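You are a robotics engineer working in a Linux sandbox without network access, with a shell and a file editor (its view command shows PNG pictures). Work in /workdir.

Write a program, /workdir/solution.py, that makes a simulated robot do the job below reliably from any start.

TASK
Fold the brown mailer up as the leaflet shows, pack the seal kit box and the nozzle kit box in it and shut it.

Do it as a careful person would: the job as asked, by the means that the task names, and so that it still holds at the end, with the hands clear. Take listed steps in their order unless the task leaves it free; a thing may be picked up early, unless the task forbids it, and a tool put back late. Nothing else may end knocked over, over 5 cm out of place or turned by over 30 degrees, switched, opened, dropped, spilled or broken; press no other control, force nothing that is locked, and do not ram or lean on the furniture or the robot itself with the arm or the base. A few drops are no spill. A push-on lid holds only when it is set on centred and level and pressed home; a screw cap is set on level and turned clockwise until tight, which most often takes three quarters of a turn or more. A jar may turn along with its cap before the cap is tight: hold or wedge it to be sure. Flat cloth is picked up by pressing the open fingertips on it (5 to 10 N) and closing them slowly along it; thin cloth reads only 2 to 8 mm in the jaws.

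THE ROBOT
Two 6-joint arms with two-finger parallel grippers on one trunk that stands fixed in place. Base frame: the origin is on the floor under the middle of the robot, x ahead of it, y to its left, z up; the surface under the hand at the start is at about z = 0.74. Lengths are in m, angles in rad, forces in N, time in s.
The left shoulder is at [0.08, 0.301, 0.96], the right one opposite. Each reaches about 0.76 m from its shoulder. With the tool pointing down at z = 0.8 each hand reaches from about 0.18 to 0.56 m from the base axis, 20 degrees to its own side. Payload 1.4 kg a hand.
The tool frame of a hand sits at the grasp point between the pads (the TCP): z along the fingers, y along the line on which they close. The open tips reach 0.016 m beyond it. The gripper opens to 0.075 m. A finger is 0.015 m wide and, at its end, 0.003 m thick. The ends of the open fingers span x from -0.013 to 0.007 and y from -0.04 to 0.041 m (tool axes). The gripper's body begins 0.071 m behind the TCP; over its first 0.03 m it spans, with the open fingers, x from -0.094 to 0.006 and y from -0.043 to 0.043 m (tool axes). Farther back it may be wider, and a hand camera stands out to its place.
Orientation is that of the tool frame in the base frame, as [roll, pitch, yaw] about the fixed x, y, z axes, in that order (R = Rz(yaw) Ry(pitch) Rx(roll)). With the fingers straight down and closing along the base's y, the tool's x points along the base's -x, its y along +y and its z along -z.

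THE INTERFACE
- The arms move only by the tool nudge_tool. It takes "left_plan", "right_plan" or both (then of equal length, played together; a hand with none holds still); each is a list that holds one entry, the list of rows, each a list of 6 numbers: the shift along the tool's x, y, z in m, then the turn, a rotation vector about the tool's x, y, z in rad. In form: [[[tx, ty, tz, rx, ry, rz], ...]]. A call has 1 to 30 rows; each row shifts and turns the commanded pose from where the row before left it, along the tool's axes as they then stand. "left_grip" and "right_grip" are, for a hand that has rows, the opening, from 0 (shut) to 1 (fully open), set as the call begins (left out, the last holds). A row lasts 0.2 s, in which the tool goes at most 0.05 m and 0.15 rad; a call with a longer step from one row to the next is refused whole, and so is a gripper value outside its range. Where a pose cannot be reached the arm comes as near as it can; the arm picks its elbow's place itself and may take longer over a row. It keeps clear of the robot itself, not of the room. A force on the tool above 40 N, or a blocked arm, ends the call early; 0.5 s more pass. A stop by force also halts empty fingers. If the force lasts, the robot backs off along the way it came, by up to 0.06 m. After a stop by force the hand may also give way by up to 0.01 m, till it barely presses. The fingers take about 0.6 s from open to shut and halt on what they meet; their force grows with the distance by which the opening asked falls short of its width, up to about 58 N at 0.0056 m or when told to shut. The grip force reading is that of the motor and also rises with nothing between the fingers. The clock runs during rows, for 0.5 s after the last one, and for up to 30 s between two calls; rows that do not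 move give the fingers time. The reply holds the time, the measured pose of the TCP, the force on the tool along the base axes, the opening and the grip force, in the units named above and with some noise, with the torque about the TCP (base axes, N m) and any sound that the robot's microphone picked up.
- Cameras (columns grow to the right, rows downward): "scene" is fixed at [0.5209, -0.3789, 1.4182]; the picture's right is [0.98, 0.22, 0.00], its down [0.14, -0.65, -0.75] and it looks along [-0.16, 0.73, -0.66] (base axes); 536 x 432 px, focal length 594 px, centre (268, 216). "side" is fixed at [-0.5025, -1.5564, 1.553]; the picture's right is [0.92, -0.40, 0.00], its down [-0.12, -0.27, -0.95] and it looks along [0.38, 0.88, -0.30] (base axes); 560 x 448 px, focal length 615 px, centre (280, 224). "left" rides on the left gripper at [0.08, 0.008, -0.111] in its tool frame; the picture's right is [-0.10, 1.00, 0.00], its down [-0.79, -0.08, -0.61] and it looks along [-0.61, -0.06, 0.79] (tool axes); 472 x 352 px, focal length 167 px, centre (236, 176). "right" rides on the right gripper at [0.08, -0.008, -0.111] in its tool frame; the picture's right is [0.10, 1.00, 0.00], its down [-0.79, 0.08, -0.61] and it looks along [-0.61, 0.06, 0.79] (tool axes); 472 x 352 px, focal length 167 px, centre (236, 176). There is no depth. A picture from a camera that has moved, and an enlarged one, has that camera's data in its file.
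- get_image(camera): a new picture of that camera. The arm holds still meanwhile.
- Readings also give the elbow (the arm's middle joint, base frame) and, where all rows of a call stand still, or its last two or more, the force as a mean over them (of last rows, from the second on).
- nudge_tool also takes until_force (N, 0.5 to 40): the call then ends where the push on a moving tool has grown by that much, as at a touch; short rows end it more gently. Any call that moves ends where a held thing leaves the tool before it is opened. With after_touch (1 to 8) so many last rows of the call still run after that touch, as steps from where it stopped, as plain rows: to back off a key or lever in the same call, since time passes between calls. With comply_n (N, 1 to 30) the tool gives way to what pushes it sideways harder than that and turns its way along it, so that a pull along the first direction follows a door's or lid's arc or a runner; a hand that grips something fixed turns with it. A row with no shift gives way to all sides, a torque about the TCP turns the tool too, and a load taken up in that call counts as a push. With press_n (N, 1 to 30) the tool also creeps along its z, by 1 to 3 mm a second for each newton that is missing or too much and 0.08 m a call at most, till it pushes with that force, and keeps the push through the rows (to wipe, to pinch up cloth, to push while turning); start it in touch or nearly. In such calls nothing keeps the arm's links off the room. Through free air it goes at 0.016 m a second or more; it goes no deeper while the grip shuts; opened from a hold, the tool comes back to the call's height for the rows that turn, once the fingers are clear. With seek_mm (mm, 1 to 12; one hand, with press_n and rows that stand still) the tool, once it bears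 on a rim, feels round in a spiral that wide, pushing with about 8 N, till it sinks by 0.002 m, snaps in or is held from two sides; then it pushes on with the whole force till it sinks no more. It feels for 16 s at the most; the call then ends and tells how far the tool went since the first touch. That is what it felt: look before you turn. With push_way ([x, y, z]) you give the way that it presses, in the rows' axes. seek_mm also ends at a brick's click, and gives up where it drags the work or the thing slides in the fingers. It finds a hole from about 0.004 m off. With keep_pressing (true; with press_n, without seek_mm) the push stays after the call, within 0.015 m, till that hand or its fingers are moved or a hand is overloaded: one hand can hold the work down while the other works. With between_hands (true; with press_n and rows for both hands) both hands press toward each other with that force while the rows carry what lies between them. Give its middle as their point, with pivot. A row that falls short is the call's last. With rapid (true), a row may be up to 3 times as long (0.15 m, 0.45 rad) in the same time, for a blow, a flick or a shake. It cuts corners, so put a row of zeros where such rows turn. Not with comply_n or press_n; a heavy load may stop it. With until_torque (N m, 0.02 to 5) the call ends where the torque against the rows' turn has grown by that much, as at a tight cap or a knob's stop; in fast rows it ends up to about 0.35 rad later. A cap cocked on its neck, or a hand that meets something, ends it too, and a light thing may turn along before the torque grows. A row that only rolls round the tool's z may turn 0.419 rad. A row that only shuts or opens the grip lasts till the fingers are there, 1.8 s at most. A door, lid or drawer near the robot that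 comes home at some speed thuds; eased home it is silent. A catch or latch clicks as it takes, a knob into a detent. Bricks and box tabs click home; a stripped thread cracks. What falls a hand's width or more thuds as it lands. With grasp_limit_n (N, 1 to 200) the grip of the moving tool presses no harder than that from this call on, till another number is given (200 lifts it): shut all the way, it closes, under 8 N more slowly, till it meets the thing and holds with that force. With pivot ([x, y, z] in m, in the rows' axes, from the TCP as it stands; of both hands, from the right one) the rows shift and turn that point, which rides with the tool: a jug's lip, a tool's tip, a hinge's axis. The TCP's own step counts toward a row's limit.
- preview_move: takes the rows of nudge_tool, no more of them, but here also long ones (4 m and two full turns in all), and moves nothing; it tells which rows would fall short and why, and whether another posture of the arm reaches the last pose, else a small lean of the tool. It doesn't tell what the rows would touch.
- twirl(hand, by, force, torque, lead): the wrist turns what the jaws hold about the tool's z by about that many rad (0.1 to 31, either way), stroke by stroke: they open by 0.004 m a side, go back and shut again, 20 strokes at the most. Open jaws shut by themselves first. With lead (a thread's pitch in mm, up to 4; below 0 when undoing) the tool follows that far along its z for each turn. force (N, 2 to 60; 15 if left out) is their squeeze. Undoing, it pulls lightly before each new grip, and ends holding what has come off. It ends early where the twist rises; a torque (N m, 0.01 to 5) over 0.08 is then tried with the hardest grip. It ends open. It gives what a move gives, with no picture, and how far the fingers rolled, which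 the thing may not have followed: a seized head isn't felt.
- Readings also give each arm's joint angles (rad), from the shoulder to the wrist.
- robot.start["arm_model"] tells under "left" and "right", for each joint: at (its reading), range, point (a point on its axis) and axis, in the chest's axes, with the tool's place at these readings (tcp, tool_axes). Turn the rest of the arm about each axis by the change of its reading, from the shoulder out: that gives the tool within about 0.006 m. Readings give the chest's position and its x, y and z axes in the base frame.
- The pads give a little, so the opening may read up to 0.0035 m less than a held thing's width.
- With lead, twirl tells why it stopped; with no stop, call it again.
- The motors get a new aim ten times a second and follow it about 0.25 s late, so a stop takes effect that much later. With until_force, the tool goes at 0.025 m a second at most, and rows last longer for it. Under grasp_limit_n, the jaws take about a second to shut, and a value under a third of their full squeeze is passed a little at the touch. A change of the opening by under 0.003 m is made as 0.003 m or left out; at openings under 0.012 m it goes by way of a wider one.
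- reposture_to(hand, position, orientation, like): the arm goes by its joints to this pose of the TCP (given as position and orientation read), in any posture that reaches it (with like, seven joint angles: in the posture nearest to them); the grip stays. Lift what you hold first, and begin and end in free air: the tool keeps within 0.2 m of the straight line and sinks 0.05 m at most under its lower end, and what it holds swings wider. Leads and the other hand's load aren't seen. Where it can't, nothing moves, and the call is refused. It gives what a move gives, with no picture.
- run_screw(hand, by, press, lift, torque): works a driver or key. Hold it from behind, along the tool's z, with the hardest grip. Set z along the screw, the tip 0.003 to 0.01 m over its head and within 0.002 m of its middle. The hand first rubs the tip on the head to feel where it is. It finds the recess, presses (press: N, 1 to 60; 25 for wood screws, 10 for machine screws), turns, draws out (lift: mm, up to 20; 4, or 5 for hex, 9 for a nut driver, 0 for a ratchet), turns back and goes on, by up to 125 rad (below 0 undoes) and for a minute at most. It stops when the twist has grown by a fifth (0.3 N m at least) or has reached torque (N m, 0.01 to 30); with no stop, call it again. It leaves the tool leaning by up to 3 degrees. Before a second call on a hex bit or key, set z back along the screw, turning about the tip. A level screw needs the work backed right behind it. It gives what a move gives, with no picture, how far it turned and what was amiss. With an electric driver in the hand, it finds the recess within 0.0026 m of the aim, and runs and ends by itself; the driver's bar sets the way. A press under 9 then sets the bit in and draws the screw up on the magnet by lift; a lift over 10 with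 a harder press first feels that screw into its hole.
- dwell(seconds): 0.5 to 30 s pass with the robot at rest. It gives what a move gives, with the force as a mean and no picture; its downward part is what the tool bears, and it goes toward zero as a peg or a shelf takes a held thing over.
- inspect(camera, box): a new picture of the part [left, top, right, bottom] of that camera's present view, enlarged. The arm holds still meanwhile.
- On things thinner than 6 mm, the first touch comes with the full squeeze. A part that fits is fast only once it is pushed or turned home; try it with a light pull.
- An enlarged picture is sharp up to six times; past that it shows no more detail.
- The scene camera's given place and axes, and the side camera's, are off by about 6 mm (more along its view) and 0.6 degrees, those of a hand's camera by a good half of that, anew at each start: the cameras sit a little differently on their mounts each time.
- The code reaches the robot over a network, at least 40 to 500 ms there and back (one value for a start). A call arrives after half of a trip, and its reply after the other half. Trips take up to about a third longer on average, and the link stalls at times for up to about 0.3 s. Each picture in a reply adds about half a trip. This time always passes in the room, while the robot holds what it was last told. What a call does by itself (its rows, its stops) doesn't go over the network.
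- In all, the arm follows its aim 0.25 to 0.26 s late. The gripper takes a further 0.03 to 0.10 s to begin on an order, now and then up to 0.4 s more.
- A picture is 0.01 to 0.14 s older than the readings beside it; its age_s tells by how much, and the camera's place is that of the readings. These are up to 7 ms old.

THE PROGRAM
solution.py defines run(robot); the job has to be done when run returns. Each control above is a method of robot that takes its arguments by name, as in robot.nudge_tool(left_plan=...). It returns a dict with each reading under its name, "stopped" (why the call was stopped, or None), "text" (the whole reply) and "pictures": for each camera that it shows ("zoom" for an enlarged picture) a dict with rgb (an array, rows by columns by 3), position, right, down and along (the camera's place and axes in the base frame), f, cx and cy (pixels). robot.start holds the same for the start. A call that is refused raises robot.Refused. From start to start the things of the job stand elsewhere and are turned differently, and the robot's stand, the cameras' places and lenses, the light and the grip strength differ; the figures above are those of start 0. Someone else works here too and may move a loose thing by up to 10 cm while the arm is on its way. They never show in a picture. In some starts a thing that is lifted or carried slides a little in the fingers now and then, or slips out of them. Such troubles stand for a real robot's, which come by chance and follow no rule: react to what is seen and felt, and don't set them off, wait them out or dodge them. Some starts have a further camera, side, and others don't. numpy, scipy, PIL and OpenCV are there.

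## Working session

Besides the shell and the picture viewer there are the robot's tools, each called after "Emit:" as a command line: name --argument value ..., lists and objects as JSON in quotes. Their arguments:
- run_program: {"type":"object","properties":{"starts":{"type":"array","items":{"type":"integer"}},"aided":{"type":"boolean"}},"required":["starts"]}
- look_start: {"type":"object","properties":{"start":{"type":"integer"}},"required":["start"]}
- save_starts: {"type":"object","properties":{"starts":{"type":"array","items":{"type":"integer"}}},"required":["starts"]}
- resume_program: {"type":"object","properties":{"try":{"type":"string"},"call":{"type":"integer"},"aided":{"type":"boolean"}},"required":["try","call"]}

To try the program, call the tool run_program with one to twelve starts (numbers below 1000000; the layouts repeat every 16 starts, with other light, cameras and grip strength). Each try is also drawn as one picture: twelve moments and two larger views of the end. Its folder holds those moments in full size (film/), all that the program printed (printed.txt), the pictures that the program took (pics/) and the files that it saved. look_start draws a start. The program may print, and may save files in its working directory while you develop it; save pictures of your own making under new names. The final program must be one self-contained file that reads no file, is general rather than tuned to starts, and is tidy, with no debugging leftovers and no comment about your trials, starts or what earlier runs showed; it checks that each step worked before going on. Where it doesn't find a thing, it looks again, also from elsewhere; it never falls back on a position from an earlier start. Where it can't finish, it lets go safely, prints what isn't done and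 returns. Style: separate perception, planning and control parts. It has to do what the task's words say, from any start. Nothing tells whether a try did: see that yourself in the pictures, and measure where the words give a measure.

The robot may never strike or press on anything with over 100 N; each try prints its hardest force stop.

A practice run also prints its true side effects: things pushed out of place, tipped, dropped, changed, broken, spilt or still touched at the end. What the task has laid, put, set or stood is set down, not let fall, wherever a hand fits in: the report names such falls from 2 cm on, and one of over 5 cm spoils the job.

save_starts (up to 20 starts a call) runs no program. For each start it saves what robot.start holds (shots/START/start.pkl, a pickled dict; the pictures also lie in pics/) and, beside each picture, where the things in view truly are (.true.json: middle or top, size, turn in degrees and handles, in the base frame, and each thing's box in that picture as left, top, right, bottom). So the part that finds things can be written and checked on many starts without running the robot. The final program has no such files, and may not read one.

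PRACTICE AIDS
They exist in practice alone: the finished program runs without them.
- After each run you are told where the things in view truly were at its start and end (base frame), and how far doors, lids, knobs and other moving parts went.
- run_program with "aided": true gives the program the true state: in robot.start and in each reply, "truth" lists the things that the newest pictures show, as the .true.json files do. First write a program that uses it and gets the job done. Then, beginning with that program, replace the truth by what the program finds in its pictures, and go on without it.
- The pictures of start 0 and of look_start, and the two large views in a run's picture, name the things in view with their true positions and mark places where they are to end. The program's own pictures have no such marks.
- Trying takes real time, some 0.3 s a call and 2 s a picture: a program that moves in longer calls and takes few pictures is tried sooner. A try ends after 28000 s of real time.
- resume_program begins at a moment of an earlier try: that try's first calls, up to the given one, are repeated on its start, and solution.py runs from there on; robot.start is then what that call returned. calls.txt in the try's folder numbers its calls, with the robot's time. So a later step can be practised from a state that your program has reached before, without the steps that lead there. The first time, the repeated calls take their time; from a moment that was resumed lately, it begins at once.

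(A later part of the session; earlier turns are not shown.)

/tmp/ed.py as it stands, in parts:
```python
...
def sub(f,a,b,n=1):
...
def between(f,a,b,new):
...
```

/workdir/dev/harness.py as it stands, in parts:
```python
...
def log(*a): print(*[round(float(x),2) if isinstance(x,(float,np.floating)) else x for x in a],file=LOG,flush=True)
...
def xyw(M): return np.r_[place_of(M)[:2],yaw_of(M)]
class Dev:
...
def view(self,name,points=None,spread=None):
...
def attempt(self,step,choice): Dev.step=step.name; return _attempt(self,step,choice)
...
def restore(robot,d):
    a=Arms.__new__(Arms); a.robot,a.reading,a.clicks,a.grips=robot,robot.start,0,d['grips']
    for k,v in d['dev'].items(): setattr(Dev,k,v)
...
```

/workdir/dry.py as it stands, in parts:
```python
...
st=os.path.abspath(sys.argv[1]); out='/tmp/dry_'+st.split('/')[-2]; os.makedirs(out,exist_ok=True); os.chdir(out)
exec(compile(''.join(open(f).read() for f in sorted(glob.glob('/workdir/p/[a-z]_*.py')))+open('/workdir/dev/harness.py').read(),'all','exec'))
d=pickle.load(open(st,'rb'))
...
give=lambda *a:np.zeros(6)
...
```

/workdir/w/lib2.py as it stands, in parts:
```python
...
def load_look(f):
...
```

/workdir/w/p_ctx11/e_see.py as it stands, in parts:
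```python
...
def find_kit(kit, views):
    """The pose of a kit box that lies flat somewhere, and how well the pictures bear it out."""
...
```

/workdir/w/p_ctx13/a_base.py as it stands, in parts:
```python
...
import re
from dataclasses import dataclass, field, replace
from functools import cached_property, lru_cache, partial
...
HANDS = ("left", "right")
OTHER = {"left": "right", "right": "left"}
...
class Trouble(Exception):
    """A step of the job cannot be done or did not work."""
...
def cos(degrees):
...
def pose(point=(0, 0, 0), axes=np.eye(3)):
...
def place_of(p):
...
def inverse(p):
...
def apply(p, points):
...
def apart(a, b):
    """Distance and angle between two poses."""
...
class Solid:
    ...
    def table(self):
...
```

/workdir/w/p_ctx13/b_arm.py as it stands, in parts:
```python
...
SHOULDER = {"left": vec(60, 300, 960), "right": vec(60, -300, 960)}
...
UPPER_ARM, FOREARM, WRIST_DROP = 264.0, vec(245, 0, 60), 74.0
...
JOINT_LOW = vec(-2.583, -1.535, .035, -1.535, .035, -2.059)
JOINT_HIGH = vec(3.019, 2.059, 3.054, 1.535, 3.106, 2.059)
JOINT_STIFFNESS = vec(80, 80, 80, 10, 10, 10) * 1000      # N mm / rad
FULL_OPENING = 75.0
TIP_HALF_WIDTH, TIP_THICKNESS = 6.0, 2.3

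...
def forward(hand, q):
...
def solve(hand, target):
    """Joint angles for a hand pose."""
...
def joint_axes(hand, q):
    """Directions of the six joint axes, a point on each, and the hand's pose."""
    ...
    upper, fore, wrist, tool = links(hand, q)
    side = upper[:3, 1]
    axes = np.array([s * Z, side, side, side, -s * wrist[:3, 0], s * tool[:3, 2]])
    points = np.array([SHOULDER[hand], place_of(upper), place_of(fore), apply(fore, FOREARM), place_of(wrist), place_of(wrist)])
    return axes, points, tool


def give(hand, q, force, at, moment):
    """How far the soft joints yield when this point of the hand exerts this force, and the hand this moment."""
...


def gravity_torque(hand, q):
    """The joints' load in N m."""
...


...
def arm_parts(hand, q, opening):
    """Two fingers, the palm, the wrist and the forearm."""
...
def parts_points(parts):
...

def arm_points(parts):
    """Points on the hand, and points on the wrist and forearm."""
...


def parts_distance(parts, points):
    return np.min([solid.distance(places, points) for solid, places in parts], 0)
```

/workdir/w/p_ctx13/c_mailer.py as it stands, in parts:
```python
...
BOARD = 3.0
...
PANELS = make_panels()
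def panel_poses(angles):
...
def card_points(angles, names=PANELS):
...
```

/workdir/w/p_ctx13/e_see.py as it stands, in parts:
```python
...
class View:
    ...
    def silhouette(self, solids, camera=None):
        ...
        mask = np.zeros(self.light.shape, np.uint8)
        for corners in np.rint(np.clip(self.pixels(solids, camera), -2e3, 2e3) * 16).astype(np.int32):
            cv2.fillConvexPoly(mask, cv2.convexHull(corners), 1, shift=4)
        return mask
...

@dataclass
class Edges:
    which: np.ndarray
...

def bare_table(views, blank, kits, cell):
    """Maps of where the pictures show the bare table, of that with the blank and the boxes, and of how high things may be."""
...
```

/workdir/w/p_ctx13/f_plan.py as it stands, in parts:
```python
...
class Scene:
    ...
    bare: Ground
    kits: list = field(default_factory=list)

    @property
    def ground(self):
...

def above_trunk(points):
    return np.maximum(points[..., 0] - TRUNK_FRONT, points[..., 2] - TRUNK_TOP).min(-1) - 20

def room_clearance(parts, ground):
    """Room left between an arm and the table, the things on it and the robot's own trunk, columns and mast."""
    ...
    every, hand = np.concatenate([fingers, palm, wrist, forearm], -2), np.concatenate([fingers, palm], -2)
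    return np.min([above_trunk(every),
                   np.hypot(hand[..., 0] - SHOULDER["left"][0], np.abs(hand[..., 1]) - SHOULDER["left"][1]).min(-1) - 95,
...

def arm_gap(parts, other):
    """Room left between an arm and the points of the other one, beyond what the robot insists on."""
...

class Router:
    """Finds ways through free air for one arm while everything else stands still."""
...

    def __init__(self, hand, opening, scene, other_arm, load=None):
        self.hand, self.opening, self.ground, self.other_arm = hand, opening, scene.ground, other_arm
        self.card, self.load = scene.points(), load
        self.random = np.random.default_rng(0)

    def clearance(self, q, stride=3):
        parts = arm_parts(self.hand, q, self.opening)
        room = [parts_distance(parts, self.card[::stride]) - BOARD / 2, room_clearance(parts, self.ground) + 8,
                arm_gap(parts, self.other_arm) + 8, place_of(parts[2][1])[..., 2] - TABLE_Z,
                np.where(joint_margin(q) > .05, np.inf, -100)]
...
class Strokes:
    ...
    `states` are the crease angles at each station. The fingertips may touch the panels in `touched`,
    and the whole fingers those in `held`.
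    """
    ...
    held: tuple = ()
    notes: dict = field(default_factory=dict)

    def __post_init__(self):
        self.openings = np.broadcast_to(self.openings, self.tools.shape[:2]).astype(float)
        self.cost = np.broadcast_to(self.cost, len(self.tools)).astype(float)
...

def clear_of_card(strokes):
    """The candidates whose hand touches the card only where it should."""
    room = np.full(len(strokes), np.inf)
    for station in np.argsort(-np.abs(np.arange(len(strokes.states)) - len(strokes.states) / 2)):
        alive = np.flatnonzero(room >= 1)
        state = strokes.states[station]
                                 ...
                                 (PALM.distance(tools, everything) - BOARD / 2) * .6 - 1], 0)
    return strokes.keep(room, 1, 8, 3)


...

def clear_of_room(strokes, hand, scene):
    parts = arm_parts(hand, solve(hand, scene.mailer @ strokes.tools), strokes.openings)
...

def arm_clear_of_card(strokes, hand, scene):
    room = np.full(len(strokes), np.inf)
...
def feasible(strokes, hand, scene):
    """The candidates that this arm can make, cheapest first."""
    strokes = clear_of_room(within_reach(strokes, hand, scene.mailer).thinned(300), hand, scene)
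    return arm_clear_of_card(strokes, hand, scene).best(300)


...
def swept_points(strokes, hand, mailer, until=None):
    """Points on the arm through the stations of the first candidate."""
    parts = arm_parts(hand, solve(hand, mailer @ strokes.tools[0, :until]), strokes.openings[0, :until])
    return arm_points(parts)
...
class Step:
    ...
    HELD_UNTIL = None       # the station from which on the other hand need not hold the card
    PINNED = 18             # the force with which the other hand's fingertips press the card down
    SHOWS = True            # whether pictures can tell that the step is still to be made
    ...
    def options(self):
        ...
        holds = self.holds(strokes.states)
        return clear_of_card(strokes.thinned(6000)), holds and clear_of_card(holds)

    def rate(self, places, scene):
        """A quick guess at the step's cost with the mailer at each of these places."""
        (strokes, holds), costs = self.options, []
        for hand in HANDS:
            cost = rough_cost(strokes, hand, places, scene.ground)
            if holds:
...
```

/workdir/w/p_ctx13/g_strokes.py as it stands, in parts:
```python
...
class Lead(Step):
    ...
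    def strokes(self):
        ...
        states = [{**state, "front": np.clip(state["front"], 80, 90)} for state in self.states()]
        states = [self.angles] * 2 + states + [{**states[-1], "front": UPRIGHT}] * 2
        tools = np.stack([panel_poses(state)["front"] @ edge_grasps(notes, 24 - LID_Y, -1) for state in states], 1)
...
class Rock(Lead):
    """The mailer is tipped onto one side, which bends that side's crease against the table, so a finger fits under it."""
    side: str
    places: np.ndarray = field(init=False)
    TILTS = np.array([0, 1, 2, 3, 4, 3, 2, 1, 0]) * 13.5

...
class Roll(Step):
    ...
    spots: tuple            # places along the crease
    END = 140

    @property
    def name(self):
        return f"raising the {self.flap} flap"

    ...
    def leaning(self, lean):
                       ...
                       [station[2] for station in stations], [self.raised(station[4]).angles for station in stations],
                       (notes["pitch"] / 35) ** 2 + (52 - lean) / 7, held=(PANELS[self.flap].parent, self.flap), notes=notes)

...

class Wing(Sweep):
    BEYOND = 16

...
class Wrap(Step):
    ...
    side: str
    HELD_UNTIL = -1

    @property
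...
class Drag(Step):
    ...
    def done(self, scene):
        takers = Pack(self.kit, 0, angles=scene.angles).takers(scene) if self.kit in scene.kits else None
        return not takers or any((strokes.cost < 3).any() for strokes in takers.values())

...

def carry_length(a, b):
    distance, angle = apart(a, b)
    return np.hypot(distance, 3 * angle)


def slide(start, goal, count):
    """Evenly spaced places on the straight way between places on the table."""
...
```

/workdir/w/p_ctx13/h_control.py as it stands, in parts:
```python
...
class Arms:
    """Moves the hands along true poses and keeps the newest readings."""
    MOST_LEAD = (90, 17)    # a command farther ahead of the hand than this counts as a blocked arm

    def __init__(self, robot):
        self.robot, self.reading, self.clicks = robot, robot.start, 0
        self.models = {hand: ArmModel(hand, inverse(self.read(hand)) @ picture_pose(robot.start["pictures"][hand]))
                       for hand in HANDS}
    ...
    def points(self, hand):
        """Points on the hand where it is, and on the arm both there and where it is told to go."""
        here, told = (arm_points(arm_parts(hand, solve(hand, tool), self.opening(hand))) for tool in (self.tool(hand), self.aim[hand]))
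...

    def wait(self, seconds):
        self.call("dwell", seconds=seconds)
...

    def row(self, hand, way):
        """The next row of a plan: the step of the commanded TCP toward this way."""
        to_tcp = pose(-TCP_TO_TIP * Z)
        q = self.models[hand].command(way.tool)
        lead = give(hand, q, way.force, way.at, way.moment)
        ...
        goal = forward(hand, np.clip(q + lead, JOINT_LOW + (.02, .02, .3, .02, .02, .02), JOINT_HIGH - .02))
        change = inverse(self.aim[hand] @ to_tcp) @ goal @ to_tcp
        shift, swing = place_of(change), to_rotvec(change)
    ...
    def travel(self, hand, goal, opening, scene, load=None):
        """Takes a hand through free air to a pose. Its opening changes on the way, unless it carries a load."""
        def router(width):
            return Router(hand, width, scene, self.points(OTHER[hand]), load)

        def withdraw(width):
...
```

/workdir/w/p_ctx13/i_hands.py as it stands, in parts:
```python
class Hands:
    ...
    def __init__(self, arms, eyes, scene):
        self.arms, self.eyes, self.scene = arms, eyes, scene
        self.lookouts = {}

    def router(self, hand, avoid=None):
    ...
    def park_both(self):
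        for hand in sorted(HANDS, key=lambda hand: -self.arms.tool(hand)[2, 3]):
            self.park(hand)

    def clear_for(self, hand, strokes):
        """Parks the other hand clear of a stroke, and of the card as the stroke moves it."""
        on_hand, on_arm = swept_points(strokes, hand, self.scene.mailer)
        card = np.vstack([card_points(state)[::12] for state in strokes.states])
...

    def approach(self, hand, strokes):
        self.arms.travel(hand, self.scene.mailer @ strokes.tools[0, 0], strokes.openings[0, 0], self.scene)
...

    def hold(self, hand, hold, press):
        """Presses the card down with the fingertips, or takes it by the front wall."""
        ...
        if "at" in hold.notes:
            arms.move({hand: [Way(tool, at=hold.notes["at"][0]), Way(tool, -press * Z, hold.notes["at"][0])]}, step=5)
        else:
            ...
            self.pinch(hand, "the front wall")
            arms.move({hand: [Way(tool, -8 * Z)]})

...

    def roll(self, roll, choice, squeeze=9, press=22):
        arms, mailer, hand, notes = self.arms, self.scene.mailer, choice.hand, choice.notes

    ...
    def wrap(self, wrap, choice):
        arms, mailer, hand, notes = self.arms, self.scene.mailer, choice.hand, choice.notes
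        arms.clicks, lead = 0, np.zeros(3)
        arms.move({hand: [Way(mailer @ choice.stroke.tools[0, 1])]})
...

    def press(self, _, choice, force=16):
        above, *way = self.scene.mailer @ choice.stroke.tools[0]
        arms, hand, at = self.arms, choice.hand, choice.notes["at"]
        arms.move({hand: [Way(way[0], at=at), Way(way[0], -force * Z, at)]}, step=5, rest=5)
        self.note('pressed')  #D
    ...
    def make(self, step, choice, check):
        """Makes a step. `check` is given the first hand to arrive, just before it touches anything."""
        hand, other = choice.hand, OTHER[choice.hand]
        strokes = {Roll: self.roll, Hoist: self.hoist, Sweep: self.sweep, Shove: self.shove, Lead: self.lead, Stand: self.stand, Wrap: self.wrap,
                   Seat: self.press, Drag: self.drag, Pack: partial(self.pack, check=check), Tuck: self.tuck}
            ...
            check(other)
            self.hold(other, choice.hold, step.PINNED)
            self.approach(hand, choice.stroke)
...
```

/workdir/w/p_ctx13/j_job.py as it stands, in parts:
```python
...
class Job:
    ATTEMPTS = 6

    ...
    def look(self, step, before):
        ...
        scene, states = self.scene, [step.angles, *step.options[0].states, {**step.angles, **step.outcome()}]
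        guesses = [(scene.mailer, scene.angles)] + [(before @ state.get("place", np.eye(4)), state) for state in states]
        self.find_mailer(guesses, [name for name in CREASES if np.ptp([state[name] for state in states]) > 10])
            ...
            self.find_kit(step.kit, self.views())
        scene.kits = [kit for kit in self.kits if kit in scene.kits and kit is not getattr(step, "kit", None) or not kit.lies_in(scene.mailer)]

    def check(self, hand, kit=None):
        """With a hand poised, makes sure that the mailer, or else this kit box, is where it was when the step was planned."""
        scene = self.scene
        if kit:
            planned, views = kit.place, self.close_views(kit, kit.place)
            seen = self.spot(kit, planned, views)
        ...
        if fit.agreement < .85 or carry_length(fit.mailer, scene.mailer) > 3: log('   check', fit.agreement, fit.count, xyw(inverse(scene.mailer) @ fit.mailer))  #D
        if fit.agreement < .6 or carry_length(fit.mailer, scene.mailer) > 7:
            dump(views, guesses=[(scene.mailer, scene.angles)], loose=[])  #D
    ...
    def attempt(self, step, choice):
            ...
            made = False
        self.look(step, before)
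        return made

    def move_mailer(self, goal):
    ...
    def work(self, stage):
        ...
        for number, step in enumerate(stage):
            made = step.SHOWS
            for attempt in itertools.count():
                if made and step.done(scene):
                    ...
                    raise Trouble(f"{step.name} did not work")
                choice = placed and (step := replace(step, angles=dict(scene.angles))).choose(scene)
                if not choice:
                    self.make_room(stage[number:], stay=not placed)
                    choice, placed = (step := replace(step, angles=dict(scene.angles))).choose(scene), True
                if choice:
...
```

```bash
cd /workdir && cat > w/e1.py <<'E'
exec(open('/workdir/w/ed.py').read())
B,F,G,H,I,J,S=[f'/workdir/p/{n}.py' for n in('b_arm','f_plan','g_strokes','h_control','i_hands','j_job','e_see')]
between(B,'    side = upper[:3, 1]\n','    return axes, points, tool','''    side = upper[..., :3, 1]
    axes = np.stack(np.broadcast_arrays(s * Z, side, side, side, -s * wrist[..., :3, 0], s * tool[..., :3, 2]), -2)
    points = np.stack(np.broadcast_arrays(SHOULDER[hand], place_of(upper), place_of(fore), apply(fore, FOREARM), *[place_of(wrist)] * 2), -2)
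''')
between(B,'def give(hand','def gravity_torque','''def command_for(hand, q, force, at=0 * Z, moment=0 * Z, effort=1.0):
    """The joint angles to ask of the soft arm so that, at q, this point of the hand exerts this force and the hand this moment."""
    axes, points, tool = joint_axes(hand, q)
    lead = (np.cross(axes, apply(tool, at)[..., None, :] - points) @ force + axes @ moment) / JOINT_STIFFNESS
    distance, angle = apart(tool, forward(hand, q + lead))
    lead /= np.maximum(np.maximum(distance / MOST_LEAD[0], angle / MOST_LEAD[1]) / effort, 1)[..., None]
    return np.clip(q + lead, JOINT_LOW + (.02, .02, .3, .02, .02, .02), JOINT_HIGH - .02)


''')
sub(B,'FULL_OPENING = 75.0\n','MOST_LEAD = (90, 17)        # a command farther ahead of the hand than this counts as a blocked arm\nFULL_OPENING = 75.0\n')
between(B,'def arm_points(parts)','def parts_distance','''def arm_points(parts, told=None):
    """Points on the hand where it is; then on the hand, and on wrist and forearm, both there and where the arm is told to go."""
    def points(*some):
        return np.vstack([parts_points(part).reshape(-1, 3) for part in some])

    both = [parts, told] if told else [parts]
    return points(parts[:3]), points(*(one[:3] for one in both)), points(*(one[3:] for one in both))


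''')
between(F,'def arm_gap(parts','class Router','''def arm_gap(parts, other, touching=True):
    """Room left between an arm and the points of the other one, beyond what the robot insists on and, if asked, between the hands."""
    hand, told_hand, arm = other
    gaps = [parts_distance(parts[3:], told_hand) - 32, parts_distance(parts[:3], arm) - 32, parts_distance(parts[3:], arm) - 50]
    return np.min(gaps + ([parts_distance(parts[:2], hand) - 12, parts_distance(parts[2:3], hand) - 22] if touching else []), 0)


''')
sub(F,'''    def __init__(self, hand, opening, scene, other_arm, load=None):
        self.hand, self.opening, self.ground, self.other_arm = hand, opening, scene.ground, other_arm
        self.card, self.load = scene.points(), load
        self.random = np.random.default_rng(0)
''','''    def __init__(self, hand, opening, scene, other_arm, load=None, wary=0):
        """`wary` is the further room to leave to the robot's own body and other arm."""
        self.hand, self.opening, self.ground, self.other_arm = hand, opening, scene.ground, other_arm
        self.card, self.load, self.wary = scene.points(), load, wary
        self.random = np.random.default_rng(wary)
''')
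sub(F,'room_clearance(parts, self.ground) + 8,\n                arm_gap(parts, self.other_arm) + 8,','room_clearance(parts, self.ground, self.wary) + 8,\n                arm_gap(parts, self.other_arm) + 8 - self.wary,')
sub(F,'def room_clearance(parts, ground):','def room_clearance(parts, ground, wary=0):')
sub(F,'return np.min([above_trunk(every),','return np.min([above_trunk(every) - wary,')
sub(F,'''    kits: list = field(default_factory=list)
''','''    kits: list = field(default_factory=list)
    failures: list = field(default_factory=list)        # hands, each with a pose from which the present step has failed
''')
sub(F,"and the whole fingers those in `held`.","and the whole fingers those in `held`. `press` is the most that the hand pushes down.")
sub(F,"    notes: dict = field(default_factory=dict)\n\n    def __post_init__","    notes: dict = field(default_factory=dict)\n    press: float = 0\n\n    def __post_init__")
sub(F,'''def clear_of_card(strokes):
    """The candidates whose hand touches the card only where it should."""
''','''def clear_of_card(strokes, slack=0):
    """The candidates whose hand touches the card only where it should, or elsewhere bends it by `slack` at the most."""
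''')
sub(F,"alive = np.flatnonzero(room >= 1)","alive = np.flatnonzero(room + slack >= 1)")
sub(F,"    return strokes.keep(room, 1, 8, 3)\n",'''    return strokes.keep(room + slack, 1, 8, 3)


def mostly_clear_of_card(strokes):
    """The candidates that are clear of the card; where there are hardly any, also those that brush it."""
    for slack in (0, 3, 6, 10):
        clear = clear_of_card(strokes, slack)
        if len(clear) >= 6:
            break
    return clear
''')
between(F,'def clear_of_room(strokes','def arm_clear_of_card','''def pressing_parts(hand, q, opening, press):
    """The arm as it is told to go, so as to push down with this force."""
    return arm_parts(hand, command_for(hand, q, -press * Z), opening)


def clear_of_room(strokes, hand, scene):
    q = solve(hand, scene.mailer @ strokes.tools)
    room = room_clearance(arm_parts(hand, q, strokes.openings), scene.ground)
    if strokes.press:
        room = np.minimum(room, above_trunk(parts_points(pressing_parts(hand, q, strokes.openings, strokes.press))) + 6)
    return strokes.keep(room.min(1), 0, 15, 1.5)


''')
sub(F,'''cheapest first."""
    strokes = clear_of_room(''','''cheapest first."""
    for tool in (tool for failed, tool in scene.failures if failed == hand):
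        strokes = replace(strokes, cost=strokes.cost + 1.2 * np.exp(-(carry_length(tool, scene.mailer @ strokes.tools[:, 0]) / 50) ** 2))
    strokes = clear_of_room(''')
between(F,'    parts = arm_parts(hand, solve(hand, mailer @ strokes.tools[0, :until])','@dataclass\nclass Choice','''    q, openings = solve(hand, mailer @ strokes.tools[0, :until]), strokes.openings[0, :until]
    return arm_points(arm_parts(hand, q, openings), strokes.press and pressing_parts(hand, q[-1], openings[-1], strokes.press))


def clear_of_arm(strokes, hand, mailer, other_arm):
    q, openings = solve(hand, mailer @ strokes.tools[:, 0]), strokes.openings[:, 0]
    gap = np.minimum(arm_gap(arm_parts(hand, q, openings), other_arm), arm_gap(pressing_parts(hand, q, openings, strokes.press), other_arm, False))
    return strokes.keep(gap, 0, 20, 1.5)


''')
sub(F,"    PINNED = 18             # the force with which the other hand's fingertips press the card down","    PRESS, PINNED = 0, 18   # the forces with which the hand that makes the step, and the other, press the card down")
sub(F,"return clear_of_card(strokes.thinned(6000)), holds and clear_of_card(holds)","return mostly_clear_of_card(replace(strokes.thinned(6000), press=self.PRESS)), holds and mostly_clear_of_card(replace(holds, press=self.PINNED))")
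sub(F,'''        (strokes, holds), costs = self.options, []
        for hand in HANDS:
''','''        (strokes, holds), costs = self.options, [np.full(len(places), np.inf)]
        for hand in HANDS if strokes else ():
''')
t=open(G).read(); a=t.index('def carry_length'); b=t.index('def slide(start'); cl=t[a:b]; open(G,'w').write(t[:a]+t[b:])
sub(F,'def above_trunk(points)',cl.replace('def carry_length(a, b):\n','def carry_length(a, b):\n    """One measure for how far apart two poses are."""\n')+'def above_trunk(points)')
sub(G,'''        states = [self.angles] * 2 + states + [{**states[-1], "front": UPRIGHT}] * 2''','''        states = [self.angles] * 2 + states + [{**states[-1], "front": 90 if "front" in locked(self.angles) else UPRIGHT}] * 2''')
sub(G,"    END = 140\n\n    @property\n    def name(self):\n        return f\"raising the {self.flap} flap\"","    END, PRESS = 140, 22\n\n    @property\n    def name(self):\n        return f\"raising the {self.flap} flap\"")
sub(G,"held=(PANELS[self.flap].parent, self.flap), notes=notes)","held=(PANELS[self.flap].parent, self.flap), notes=notes, press=self.PRESS)")
sub(G,"class Wing(Sweep):\n    BEYOND = 16","class Wing(Sweep):\n    BEYOND, PINNED = 16, 8")
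sub(G,"    HELD_UNTIL = -1\n","    HELD_UNTIL, PINNED = -1, 8\n")
sub(G,"    side: str\n    SHOWS = False\n","    side: str\n    PRESS, SHOWS = 16, False\n")
sub(G,"return not takers or any((strokes.cost < 3).any() for strokes in takers.values())",'''return not takers or any(((strokes.cost < 3) & (strokes.notes["grasp"][:, 2, 2] < -cos(22))).any() for strokes in takers.values())''')
# control
sub(H,'''    MOST_LEAD = (90, 17)    # a command farther ahead of the hand than this counts as a blocked arm

    def __init__(self, robot):
        self.robot, self.reading, self.clicks = robot, robot.start, 0
''','''    MOST_FORCE = 22

    def __init__(self, robot):
        self.robot, self.reading, self.clicks = robot, robot.start, 0
        self.effort = 1.0       # the share of the most force that is used; it is eased whenever the robot stops an arm
''')
between(H,'        """Points on the hand where it is, and on','    def wait(','''        return arm_points(*(arm_parts(hand, solve(hand, tool), self.opening(hand)) for tool in (self.tool(hand), self.aim[hand])))

''')
between(H,'            for hand in HANDS:\n                if reply["stopped"] or','    def row(self','''            barred = {hand: found for hand in HANDS if (found := re.search(hand + r" hand out of reach.*?row (\\d+)", reply["text"]))}
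            short = max(map(float, re.findall(r"short by ([0-9.]+) m", reply["text"])), default=0)
            self.aim.update({hand: self.read(hand) for hand in (HANDS if reply["stopped"] else barred)})
            if not (reply["stopped"] or barred or short > .012):
                done += 30
                continue
            slipped = "left the tool" in (reply["stopped"] or "") and re.search(r"row (\\d+)", reply["stopped"])
            self.effort = self.effort if slipped else max(.86 * self.effort, .6)
            row = slipped or not reply["stopped"] and next(iter(barred.values()), None)
            if not row or stops == 3:
                self.last = {hand: Way(self.tool(hand)) for hand in HANDS}
                raise Trouble(f"a move ended early: {reply['stopped']}") if reply["stopped"] else Barred("an arm could not follow its way")
            done, total, stops = done + int(row[1]) - 1, total + 2, stops + 1
            rows = {hand: (rows.get(hand, []) + [self.last[hand]] * total)[:total] for hand in (HANDS if slipped else rows)}

''')
between(H,'        q = self.models[hand].command(way.tool)','        change = inverse','''        force = way.force / max(np.linalg.norm(way.force) / self.MOST_FORCE / self.effort, 1)
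        goal = forward(hand, command_for(hand, self.models[hand].command(way.tool), force, way.at, way.moment, self.effort))
''')
sub(H,'''        """Takes a hand through free air to a pose. Its opening changes on the way, unless it carries a load."""
        def router(width):
            return Router(hand, width, scene, self.points(OTHER[hand]), load)
''','''        """Takes a hand through free air to a pose. Where the robot bars the way, it tries a wider one."""
        for wary in (0, 12):
            with suppress(Barred):
                return self.follow_route(hand, goal, opening, scene, load, wary)
        return self.follow_route(hand, goal, opening, scene, load, 25)

    def follow_route(self, hand, goal, opening, scene, load, wary):
        """The hand's opening changes on the way, unless it carries a load."""
        def router(width):
            return Router(hand, width, scene, self.points(OTHER[hand]), load, wary)
''')
sub(H,'@dataclass\nclass Way:','class Barred(Trouble):\n    """The robot will not let an arm go where it was sent."""\n\n\n@dataclass\nclass Way:')
A='/workdir/p/a_base.py'; sub(A,'from dataclasses','from contextlib import suppress\nfrom dataclasses')
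# hands
sub(I,'''        for hand in sorted(HANDS, key=lambda hand: -self.arms.tool(hand)[2, 3]):
            self.park(hand)
''','''        """Parks both hands as far as it can. The one may have to wait for the other."""
        for hand in sorted(HANDS, key=lambda hand: -self.arms.tool(hand)[2, 3]) * 2:
            with suppress(Trouble):
                self.park(hand)
''')
between(I,'        on_hand, on_arm = swept_points','    def approach(self','''        card = apply(self.scene.mailer, np.vstack([card_points(state)[::12] for state in strokes.states]))
        on_hand, *others = (points[::3] for points in swept_points(strokes, hand, self.scene.mailer))
        self.park(OTHER[hand], (np.vstack([on_hand, card]), *others))

''')
sub(I,'def hold(self, hand, hold, press):','def hold(self, hand, hold):')
sub(I,'Way(tool, -press * Z, hold.notes','Way(tool, -hold.press * Z, hold.notes')
sub(I,'arms.move({hand: [Way(tool, -8 * Z)]})','arms.move({hand: [Way(tool, -hold.press * Z)]})')
sub(I,'self.hold(other, choice.hold, step.PINNED)','self.hold(other, choice.hold)')
sub(I,'def roll(self, roll, choice, squeeze=9, press=22):\n        arms, mailer, hand, notes = self.arms, self.scene.mailer, choice.hand, choice.notes','def roll(self, roll, choice, squeeze=9):\n        arms, mailer, hand, notes, press = self.arms, self.scene.mailer, choice.hand, choice.notes, roll.PRESS')
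sub(I,'def press(self, _, choice, force=16):','def press(self, step, choice):')
sub(I,'Way(way[0], -force * Z, at)]}, step=5, rest=5)','Way(way[0], -step.PRESS * Z, at)]}, step=5, rest=5)')
sub(I,'''        self.lookouts = {}
''','''        self.lookouts, self.heard = {}, {}      # where each hand waits; the crease angles that a click has told
''')
sub(I,'''        hand, other = choice.hand, OTHER[choice.hand]
        strokes =''','''        hand, other, self.arms.clicks = choice.hand, OTHER[choice.hand], 0
        strokes =''')
sub(I,"arms.clicks, lead = 0, np.zeros(3)","lead = np.zeros(3)")
sub(I,'''        self.lookouts, self.heard = {}, {}      # where each hand waits; the crease angles that a click has told
''','''        self.lookouts = {}
''')
# seeing
sub(S,'def bare_table(views','''def mailer_gone(mailer, angles, views):
    """Whether a picture shows the bare table where the card should be."""
    poses = panel_poses(angles)
    solids = [apply(mailer @ poses[name], np.c_[panel.outline, np.full(len(panel.outline), BOARD / 2)]) for name, panel in PANELS.items()]
    return any(view.covered(view.table.astype(np.float32), solids, view.camera) > 2200 for view in views)


def bare_table(views''')
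sub(S,'''        for corners in np.rint(np.clip(self.pixels(solids, camera), -2e3, 2e3) * 16).astype(np.int32):
            cv2''','''        for solid in solids:
            corners = np.rint(np.clip(self.pixels(solid, camera), -2e3, 2e3) * 16).astype(np.int32)
            cv2''')
# job
sub(J,"        if fit.agreement < .6 or carry_length(fit.mailer, scene.mailer) > 7:","        if carry_length(fit.mailer, scene.mailer) > 7 if fit.agreement > .6 else mailer_gone(scene.mailer, scene.angles, views):")
sub(J,'''        guesses = [(scene.mailer, scene.angles)] + [(before''','''        if isinstance(step, (Wrap, Seat)) and self.arms.clicks:
            heard = dict.fromkeys((step.side + " top", step.side + " inner"), 90.0)
            scene.angles, *states = (state | heard for state in (scene.angles, *states))
        guesses = [(scene.mailer, scene.angles)] + [(before''')
sub(J,'''or not kit.lies_in(scene.mailer)]
''','''or not kit.lies_in(scene.mailer)]
        views = [self.eyes.view("scene")] if scene.kits else []
        for kit in scene.kits:
            if kit_gone(kit, views) and not self.spot(kit, kit.place):
                self.find_kit(kit, self.views())
                log('   kit moved', kit.name, xyw(kit.place))  #D
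''')
sub(J,'''        self.look(step, before)
        return made
''','''        self.scene.failures += [(hand, before @ strokes.tools[0, 0])
                                for hand, strokes in ((choice.hand, choice.stroke), (OTHER[choice.hand], choice.hold)) if strokes and not made]
        self.look(step, before)
        return made
''')
sub(J,'''            made = step.SHOWS
''','''            made, scene.failures, self.arms.effort = step.SHOWS, [], 1.0
''')
sub(J,'''                choice = placed and (step := replace(step, angles=dict(scene.angles))).choose(scene)
                if not choice:
                    self.make_room(stage[number:], stay=not placed)
''','''                choice = placed and (step := replace(step, angles=dict(scene.angles))).choose(scene)
                if not choice or attempt % 3 == 2:
                    self.make_room(stage[number:], stay=bool(choice) or not placed)
''')
sub(J,'ATTEMPTS = 6','ATTEMPTS = 9')
sub('/workdir/dev/harness.py',"a.robot,a.reading,a.clicks,a.grips=robot,robot.start,0,d['grips']","a.robot,a.reading,a.clicks,a.grips,a.effort=robot,robot.start,0,d['grips'],1.")
E
python3 w/e1.py; grep -n "give(" p/*.py dev/*.py dry.py; cat dryall.sh | head -8; grep -n "def pixels" -A4 p/e_see.py; cat > w/t_c.py <<'E'
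exec(open('/workdir/w/lib2.py').read())
fs=[f for f in sorted(glob.glob('runs/080_start*/look*.pkl'))[::9] if 'step' in pickle.load(open(f,'rb')) and '38/' not in f and '43/' not in f][::3]
for f in fs:
    V,d=load_look(f); fit=fit_mailer(V,d['guesses'][:1]+d['guesses'][-1:],d['loose']); poses=panel_poses(fit.angles)
    def area(M): return [round(v.covered(v.table.astype(np.float32),[apply(M@poses[n],np.c_[p.outline,np.full(len(p.outline),1.5)]) for n,p in PANELS.items()],v.camera)) for v in V]
    print(f[14:-4],d['step'][:14],round(fit.agreement,2),area(fit.mailer),area(pose(25*X)@fit.mailer),area(pose(25*Y)@fit.mailer))
E
python3 w/t_c.py
```

```text
p/b_arm.py:62:def give(hand, q, force, at, moment):
p/h_control.py:103:        lead = give(hand, q, way.force, way.at, way.moment)
#!/bin/bash
# dryall.sh STATES...: dry runs, two at a time; results in /tmp/dry_*/log.txt
export OMP_NUM_THREADS=1 OPENBLAS_NUM_THREADS=1
printf '%s\n' "$@" | xargs -P2 -I{} sh -c './dry.py {} >/dev/null 2>&1'
22:    def pixels(self, points, camera=None):
23-        local = apply(inverse(self.camera if camera is None else camera), points)
24-        return self.centre + self.f * local[..., :2] / np.maximum(local[..., 2:], 1)
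25-
26-    @staticmethodTraceback (most recent call last):
  File "/workdir/w/e1.py", line 3, in <module>
    between(B,'    side = upper[:3, 1]\n','    return axes, points, tool','''    side = upper[..., :3, 1]
    ~~~~~~~^^^^^^^^^^^^^^^^^^^^^^^^^^^^^^^^^^^^^^^^^^^^^^^^^^^^^^^^^^^^^^^^^^^^^^^^^^^^^^^^^^^^^^^^^^^^^^
        axes = np.stack(np.broadcast_arrays(s * Z, side, side, side, -s * wrist[..., :3, 0], s * tool[..., :3, 2]), -2)
        ^^^^^^^^^^^^^^^^^^^^^^^^^^^^^^^^^^^^^^^^^^^^^^^^^^^^^^^^^^^^^^^^^^^^^^^^^^^^^^^^^^^^^^^^^^^^^^^^^^^^^^^^^^^^^^^
        points = np.stack(np.broadcast_arrays(SHOULDER[hand], place_of(upper), place_of(fore), apply(fore, FOREARM), *[place_of(wrist)] * 2), -2)
        ^^^^^^^^^^^^^^^^^^^^^^^^^^^^^^^^^^^^^^^^^^^^^^^^^^^^^^^^^^^^^^^^^^^^^^^^^^^^^^^^^^^^^^^^^^^^^^^^^^^^^^^^^^^^^^^^^^^^^^^^^^^^^^^^^^^^^^^^^
    ''')
    ^^^^
  File "<string>", line 5, in between
FileNotFoundError: [Errno 2] No such file or directory: '/workdir//workdir/p/b_arm.py'
Traceback (most recent call last):
  File "/workdir/w/t_c.py", line 6, in <module>
    print(f[14:-4],d['step'][:14],round(fit.agreement,2),area(fit.mailer),area(pose(25*X)@fit.mailer),area(pose(25*Y)@fit.mailer))
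                                                         ~~~~^^^^^^^^^^^^
  File "/workdir/w/t_c.py", line 5, in area
    def area(M): return [round(v.covered(v.table.astype(np.float32),[apply(M@poses[n],np.c_[p.outline,np.full(len(p.outline),1.5)]) for n,p in PANELS.items()],v.camera)) for v in V]
                               ~~~~~~~~~^^^^^^^^^^^^^^^^^^^^^^^^^^^^^^^^^^^^^^^^^^^^^^^^^^^^^^^^^^^^^^^^^^^^^^^^^^^^^^^^^^^^^^^^^^^^^^^^^^^^^^^^^^^^^^^^^^^^^^^^^^^^^^^^
  File "p_all", line 503, in covered
  File "p_all", line 497, in silhouette
  File "p_all", line 476, in pixels
  File "p_all", line 94, in apply
ValueError: setting an array element with a sequence. The requested array has an inhomogeneous shape after 1 dimensions. The detected shape was (17,) + inhomogeneous part.
```

```bash
cd /workdir && cat w/ed.py; sed -i "s#f'/workdir/p/{n}.py'#f'p/{n}.py'#; s#A='/workdir/p/a_base.py'#A='p/a_base.py'#; s#'/workdir/dev/harness.py'#'dev/harness.py'#" w/e1.py && python3 w/e1.py 2>&1 | tail -3 | cut -c1-200; grep -n "give(" p/*.py dev/*.py dry.py; python3 w/t_c.py 2>&1 | tail -22
```

```text
import re
def sub(f,a,b,n=1):
    s=open('/workdir/'+f).read(); assert s.count(a)>=1,(f,a); assert n==0 or s.count(a)==n,(f,a,s.count(a)); open('/workdir/'+f,'w').write(s.replace(a,b))
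def between(f,a,b,new):
    s=open('/workdir/'+f).read(); i=s.index(a); j=s.index(b,i) if b else len(s); open('/workdir/'+f,'w').write(s[:i]+new+s[j:])
32/look09 raising the fr 0.98 [188, 317, 122] [7679, 3199, 2268] [10939, 8702, 4873]
33/look08 creasing the f 0.96 [165, 155, 195] [10638, 4791, 6391] [9391, 8527, 4040]
35/look14 raising the tu 0.99 [130, 21, 266] [8836, 5818, 7323] [9418, 7557, 3824]
36/look14 moving the mai 0.97 [160, 210, 286] [12165, 10554, 13612] [6291, 6846, 6124]
40/look08 raising the ba 0.94 [132, 280, 195] [10939, 5323, 6672] [6741, 7286, 2220]
40/look35 locking the ri 0.82 [0, 2, 173] [5904, 5750, 5088] [2748, 3952, 2159]
41/look14 folding the ri 0.94 [112, 184, 498] [13405, 6022, 6460] [4292, 4936, 2832]
46/look05 raising the fr 0.99 [99, 59, 280] [10331, 4204, 7409] [10807, 7434, 2961]
46/look32 drawing the no 0.88 [490, 595, 333] [8183, 4149, 4126] [5828, 5732, 2227]
```

```bash
cd /workdir && sed -i 's/view.camera) > 2200 for/view.camera) > 1800 for/' p/e_see.py && grep -B2 "STEP rolling" runs/080_start43/log.txt | grep saved; grep -B3 "STEP shutting" runs/080_start40/log.txt | grep saved; cat > dev/t3.py <<'E'
def main(j):
    Dev.watch=("rolling",); Dev.side=False
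    def lock(self,wrap,choice): pass
    w=Hands.wrap; n=Hands.note
    def note(self,lab):
        if 'lead' not in lab or '160' in lab: n(self,lab+f" z={(inverse(self.scene.mailer)@self.arms.tool('left'))[2,3]:.1f} c{self.arms.clicks}")
    Hands.note=note
    def wrap(self,wrap,choice):
        w(self,wrap,choice); arms,hand=self.arms,choice.hand
        tool=self.scene.mailer@wrap.tool(choice.notes,wrap.stations()[-1])[0]
        for squeeze in (12,16,9):
            if arms.clicks: break
            arms.move({hand:[Way(arms.tool(hand))]},rest=2,openings={hand:16},grasp_limit_n=200)
            goal=aim=pose(6*Z)@tool
            for _ in range(3):
                arms.move({hand:[Way(aim)]},rest=1); aim=pose(.8*place_of(goal-arms.tool(hand)))@aim
            self.note('raised')
            arms.grip(hand,0,25,rest=6); self.note('pinched')
            here=arms.last[hand].tool
            arms.move({hand:[Way(here)]},rest=3,grasp_limit_n=squeeze,openings={hand:0})
            for f in (12,22):
                arms.move({hand:[Way(here,-f*Z)]},rest=4); self.note(f'sq{squeeze} F{f} g{arms.reading[hand+"_grasp_force"]}')
        arms.move({hand:[Way(arms.tool(hand))]},rest=2,openings={hand:40},grasp_limit_n=200); self.note('opened')
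        arms.move({hand:[Way(arms.last[hand].tool@pose(-85*Z))]}); self.note('left')
    Hands.wrap=wrap; Hands.lock=lock
    s=Wrap('left',angles=dict(j.scene.angles)); j.attempt(s,s.choose(j.scene))
E
ls runs/080_start43/*.st | tail -1
```

```text
   saved 12 call 395
   saved 22 call 926
runs/080_start43/12.st
```

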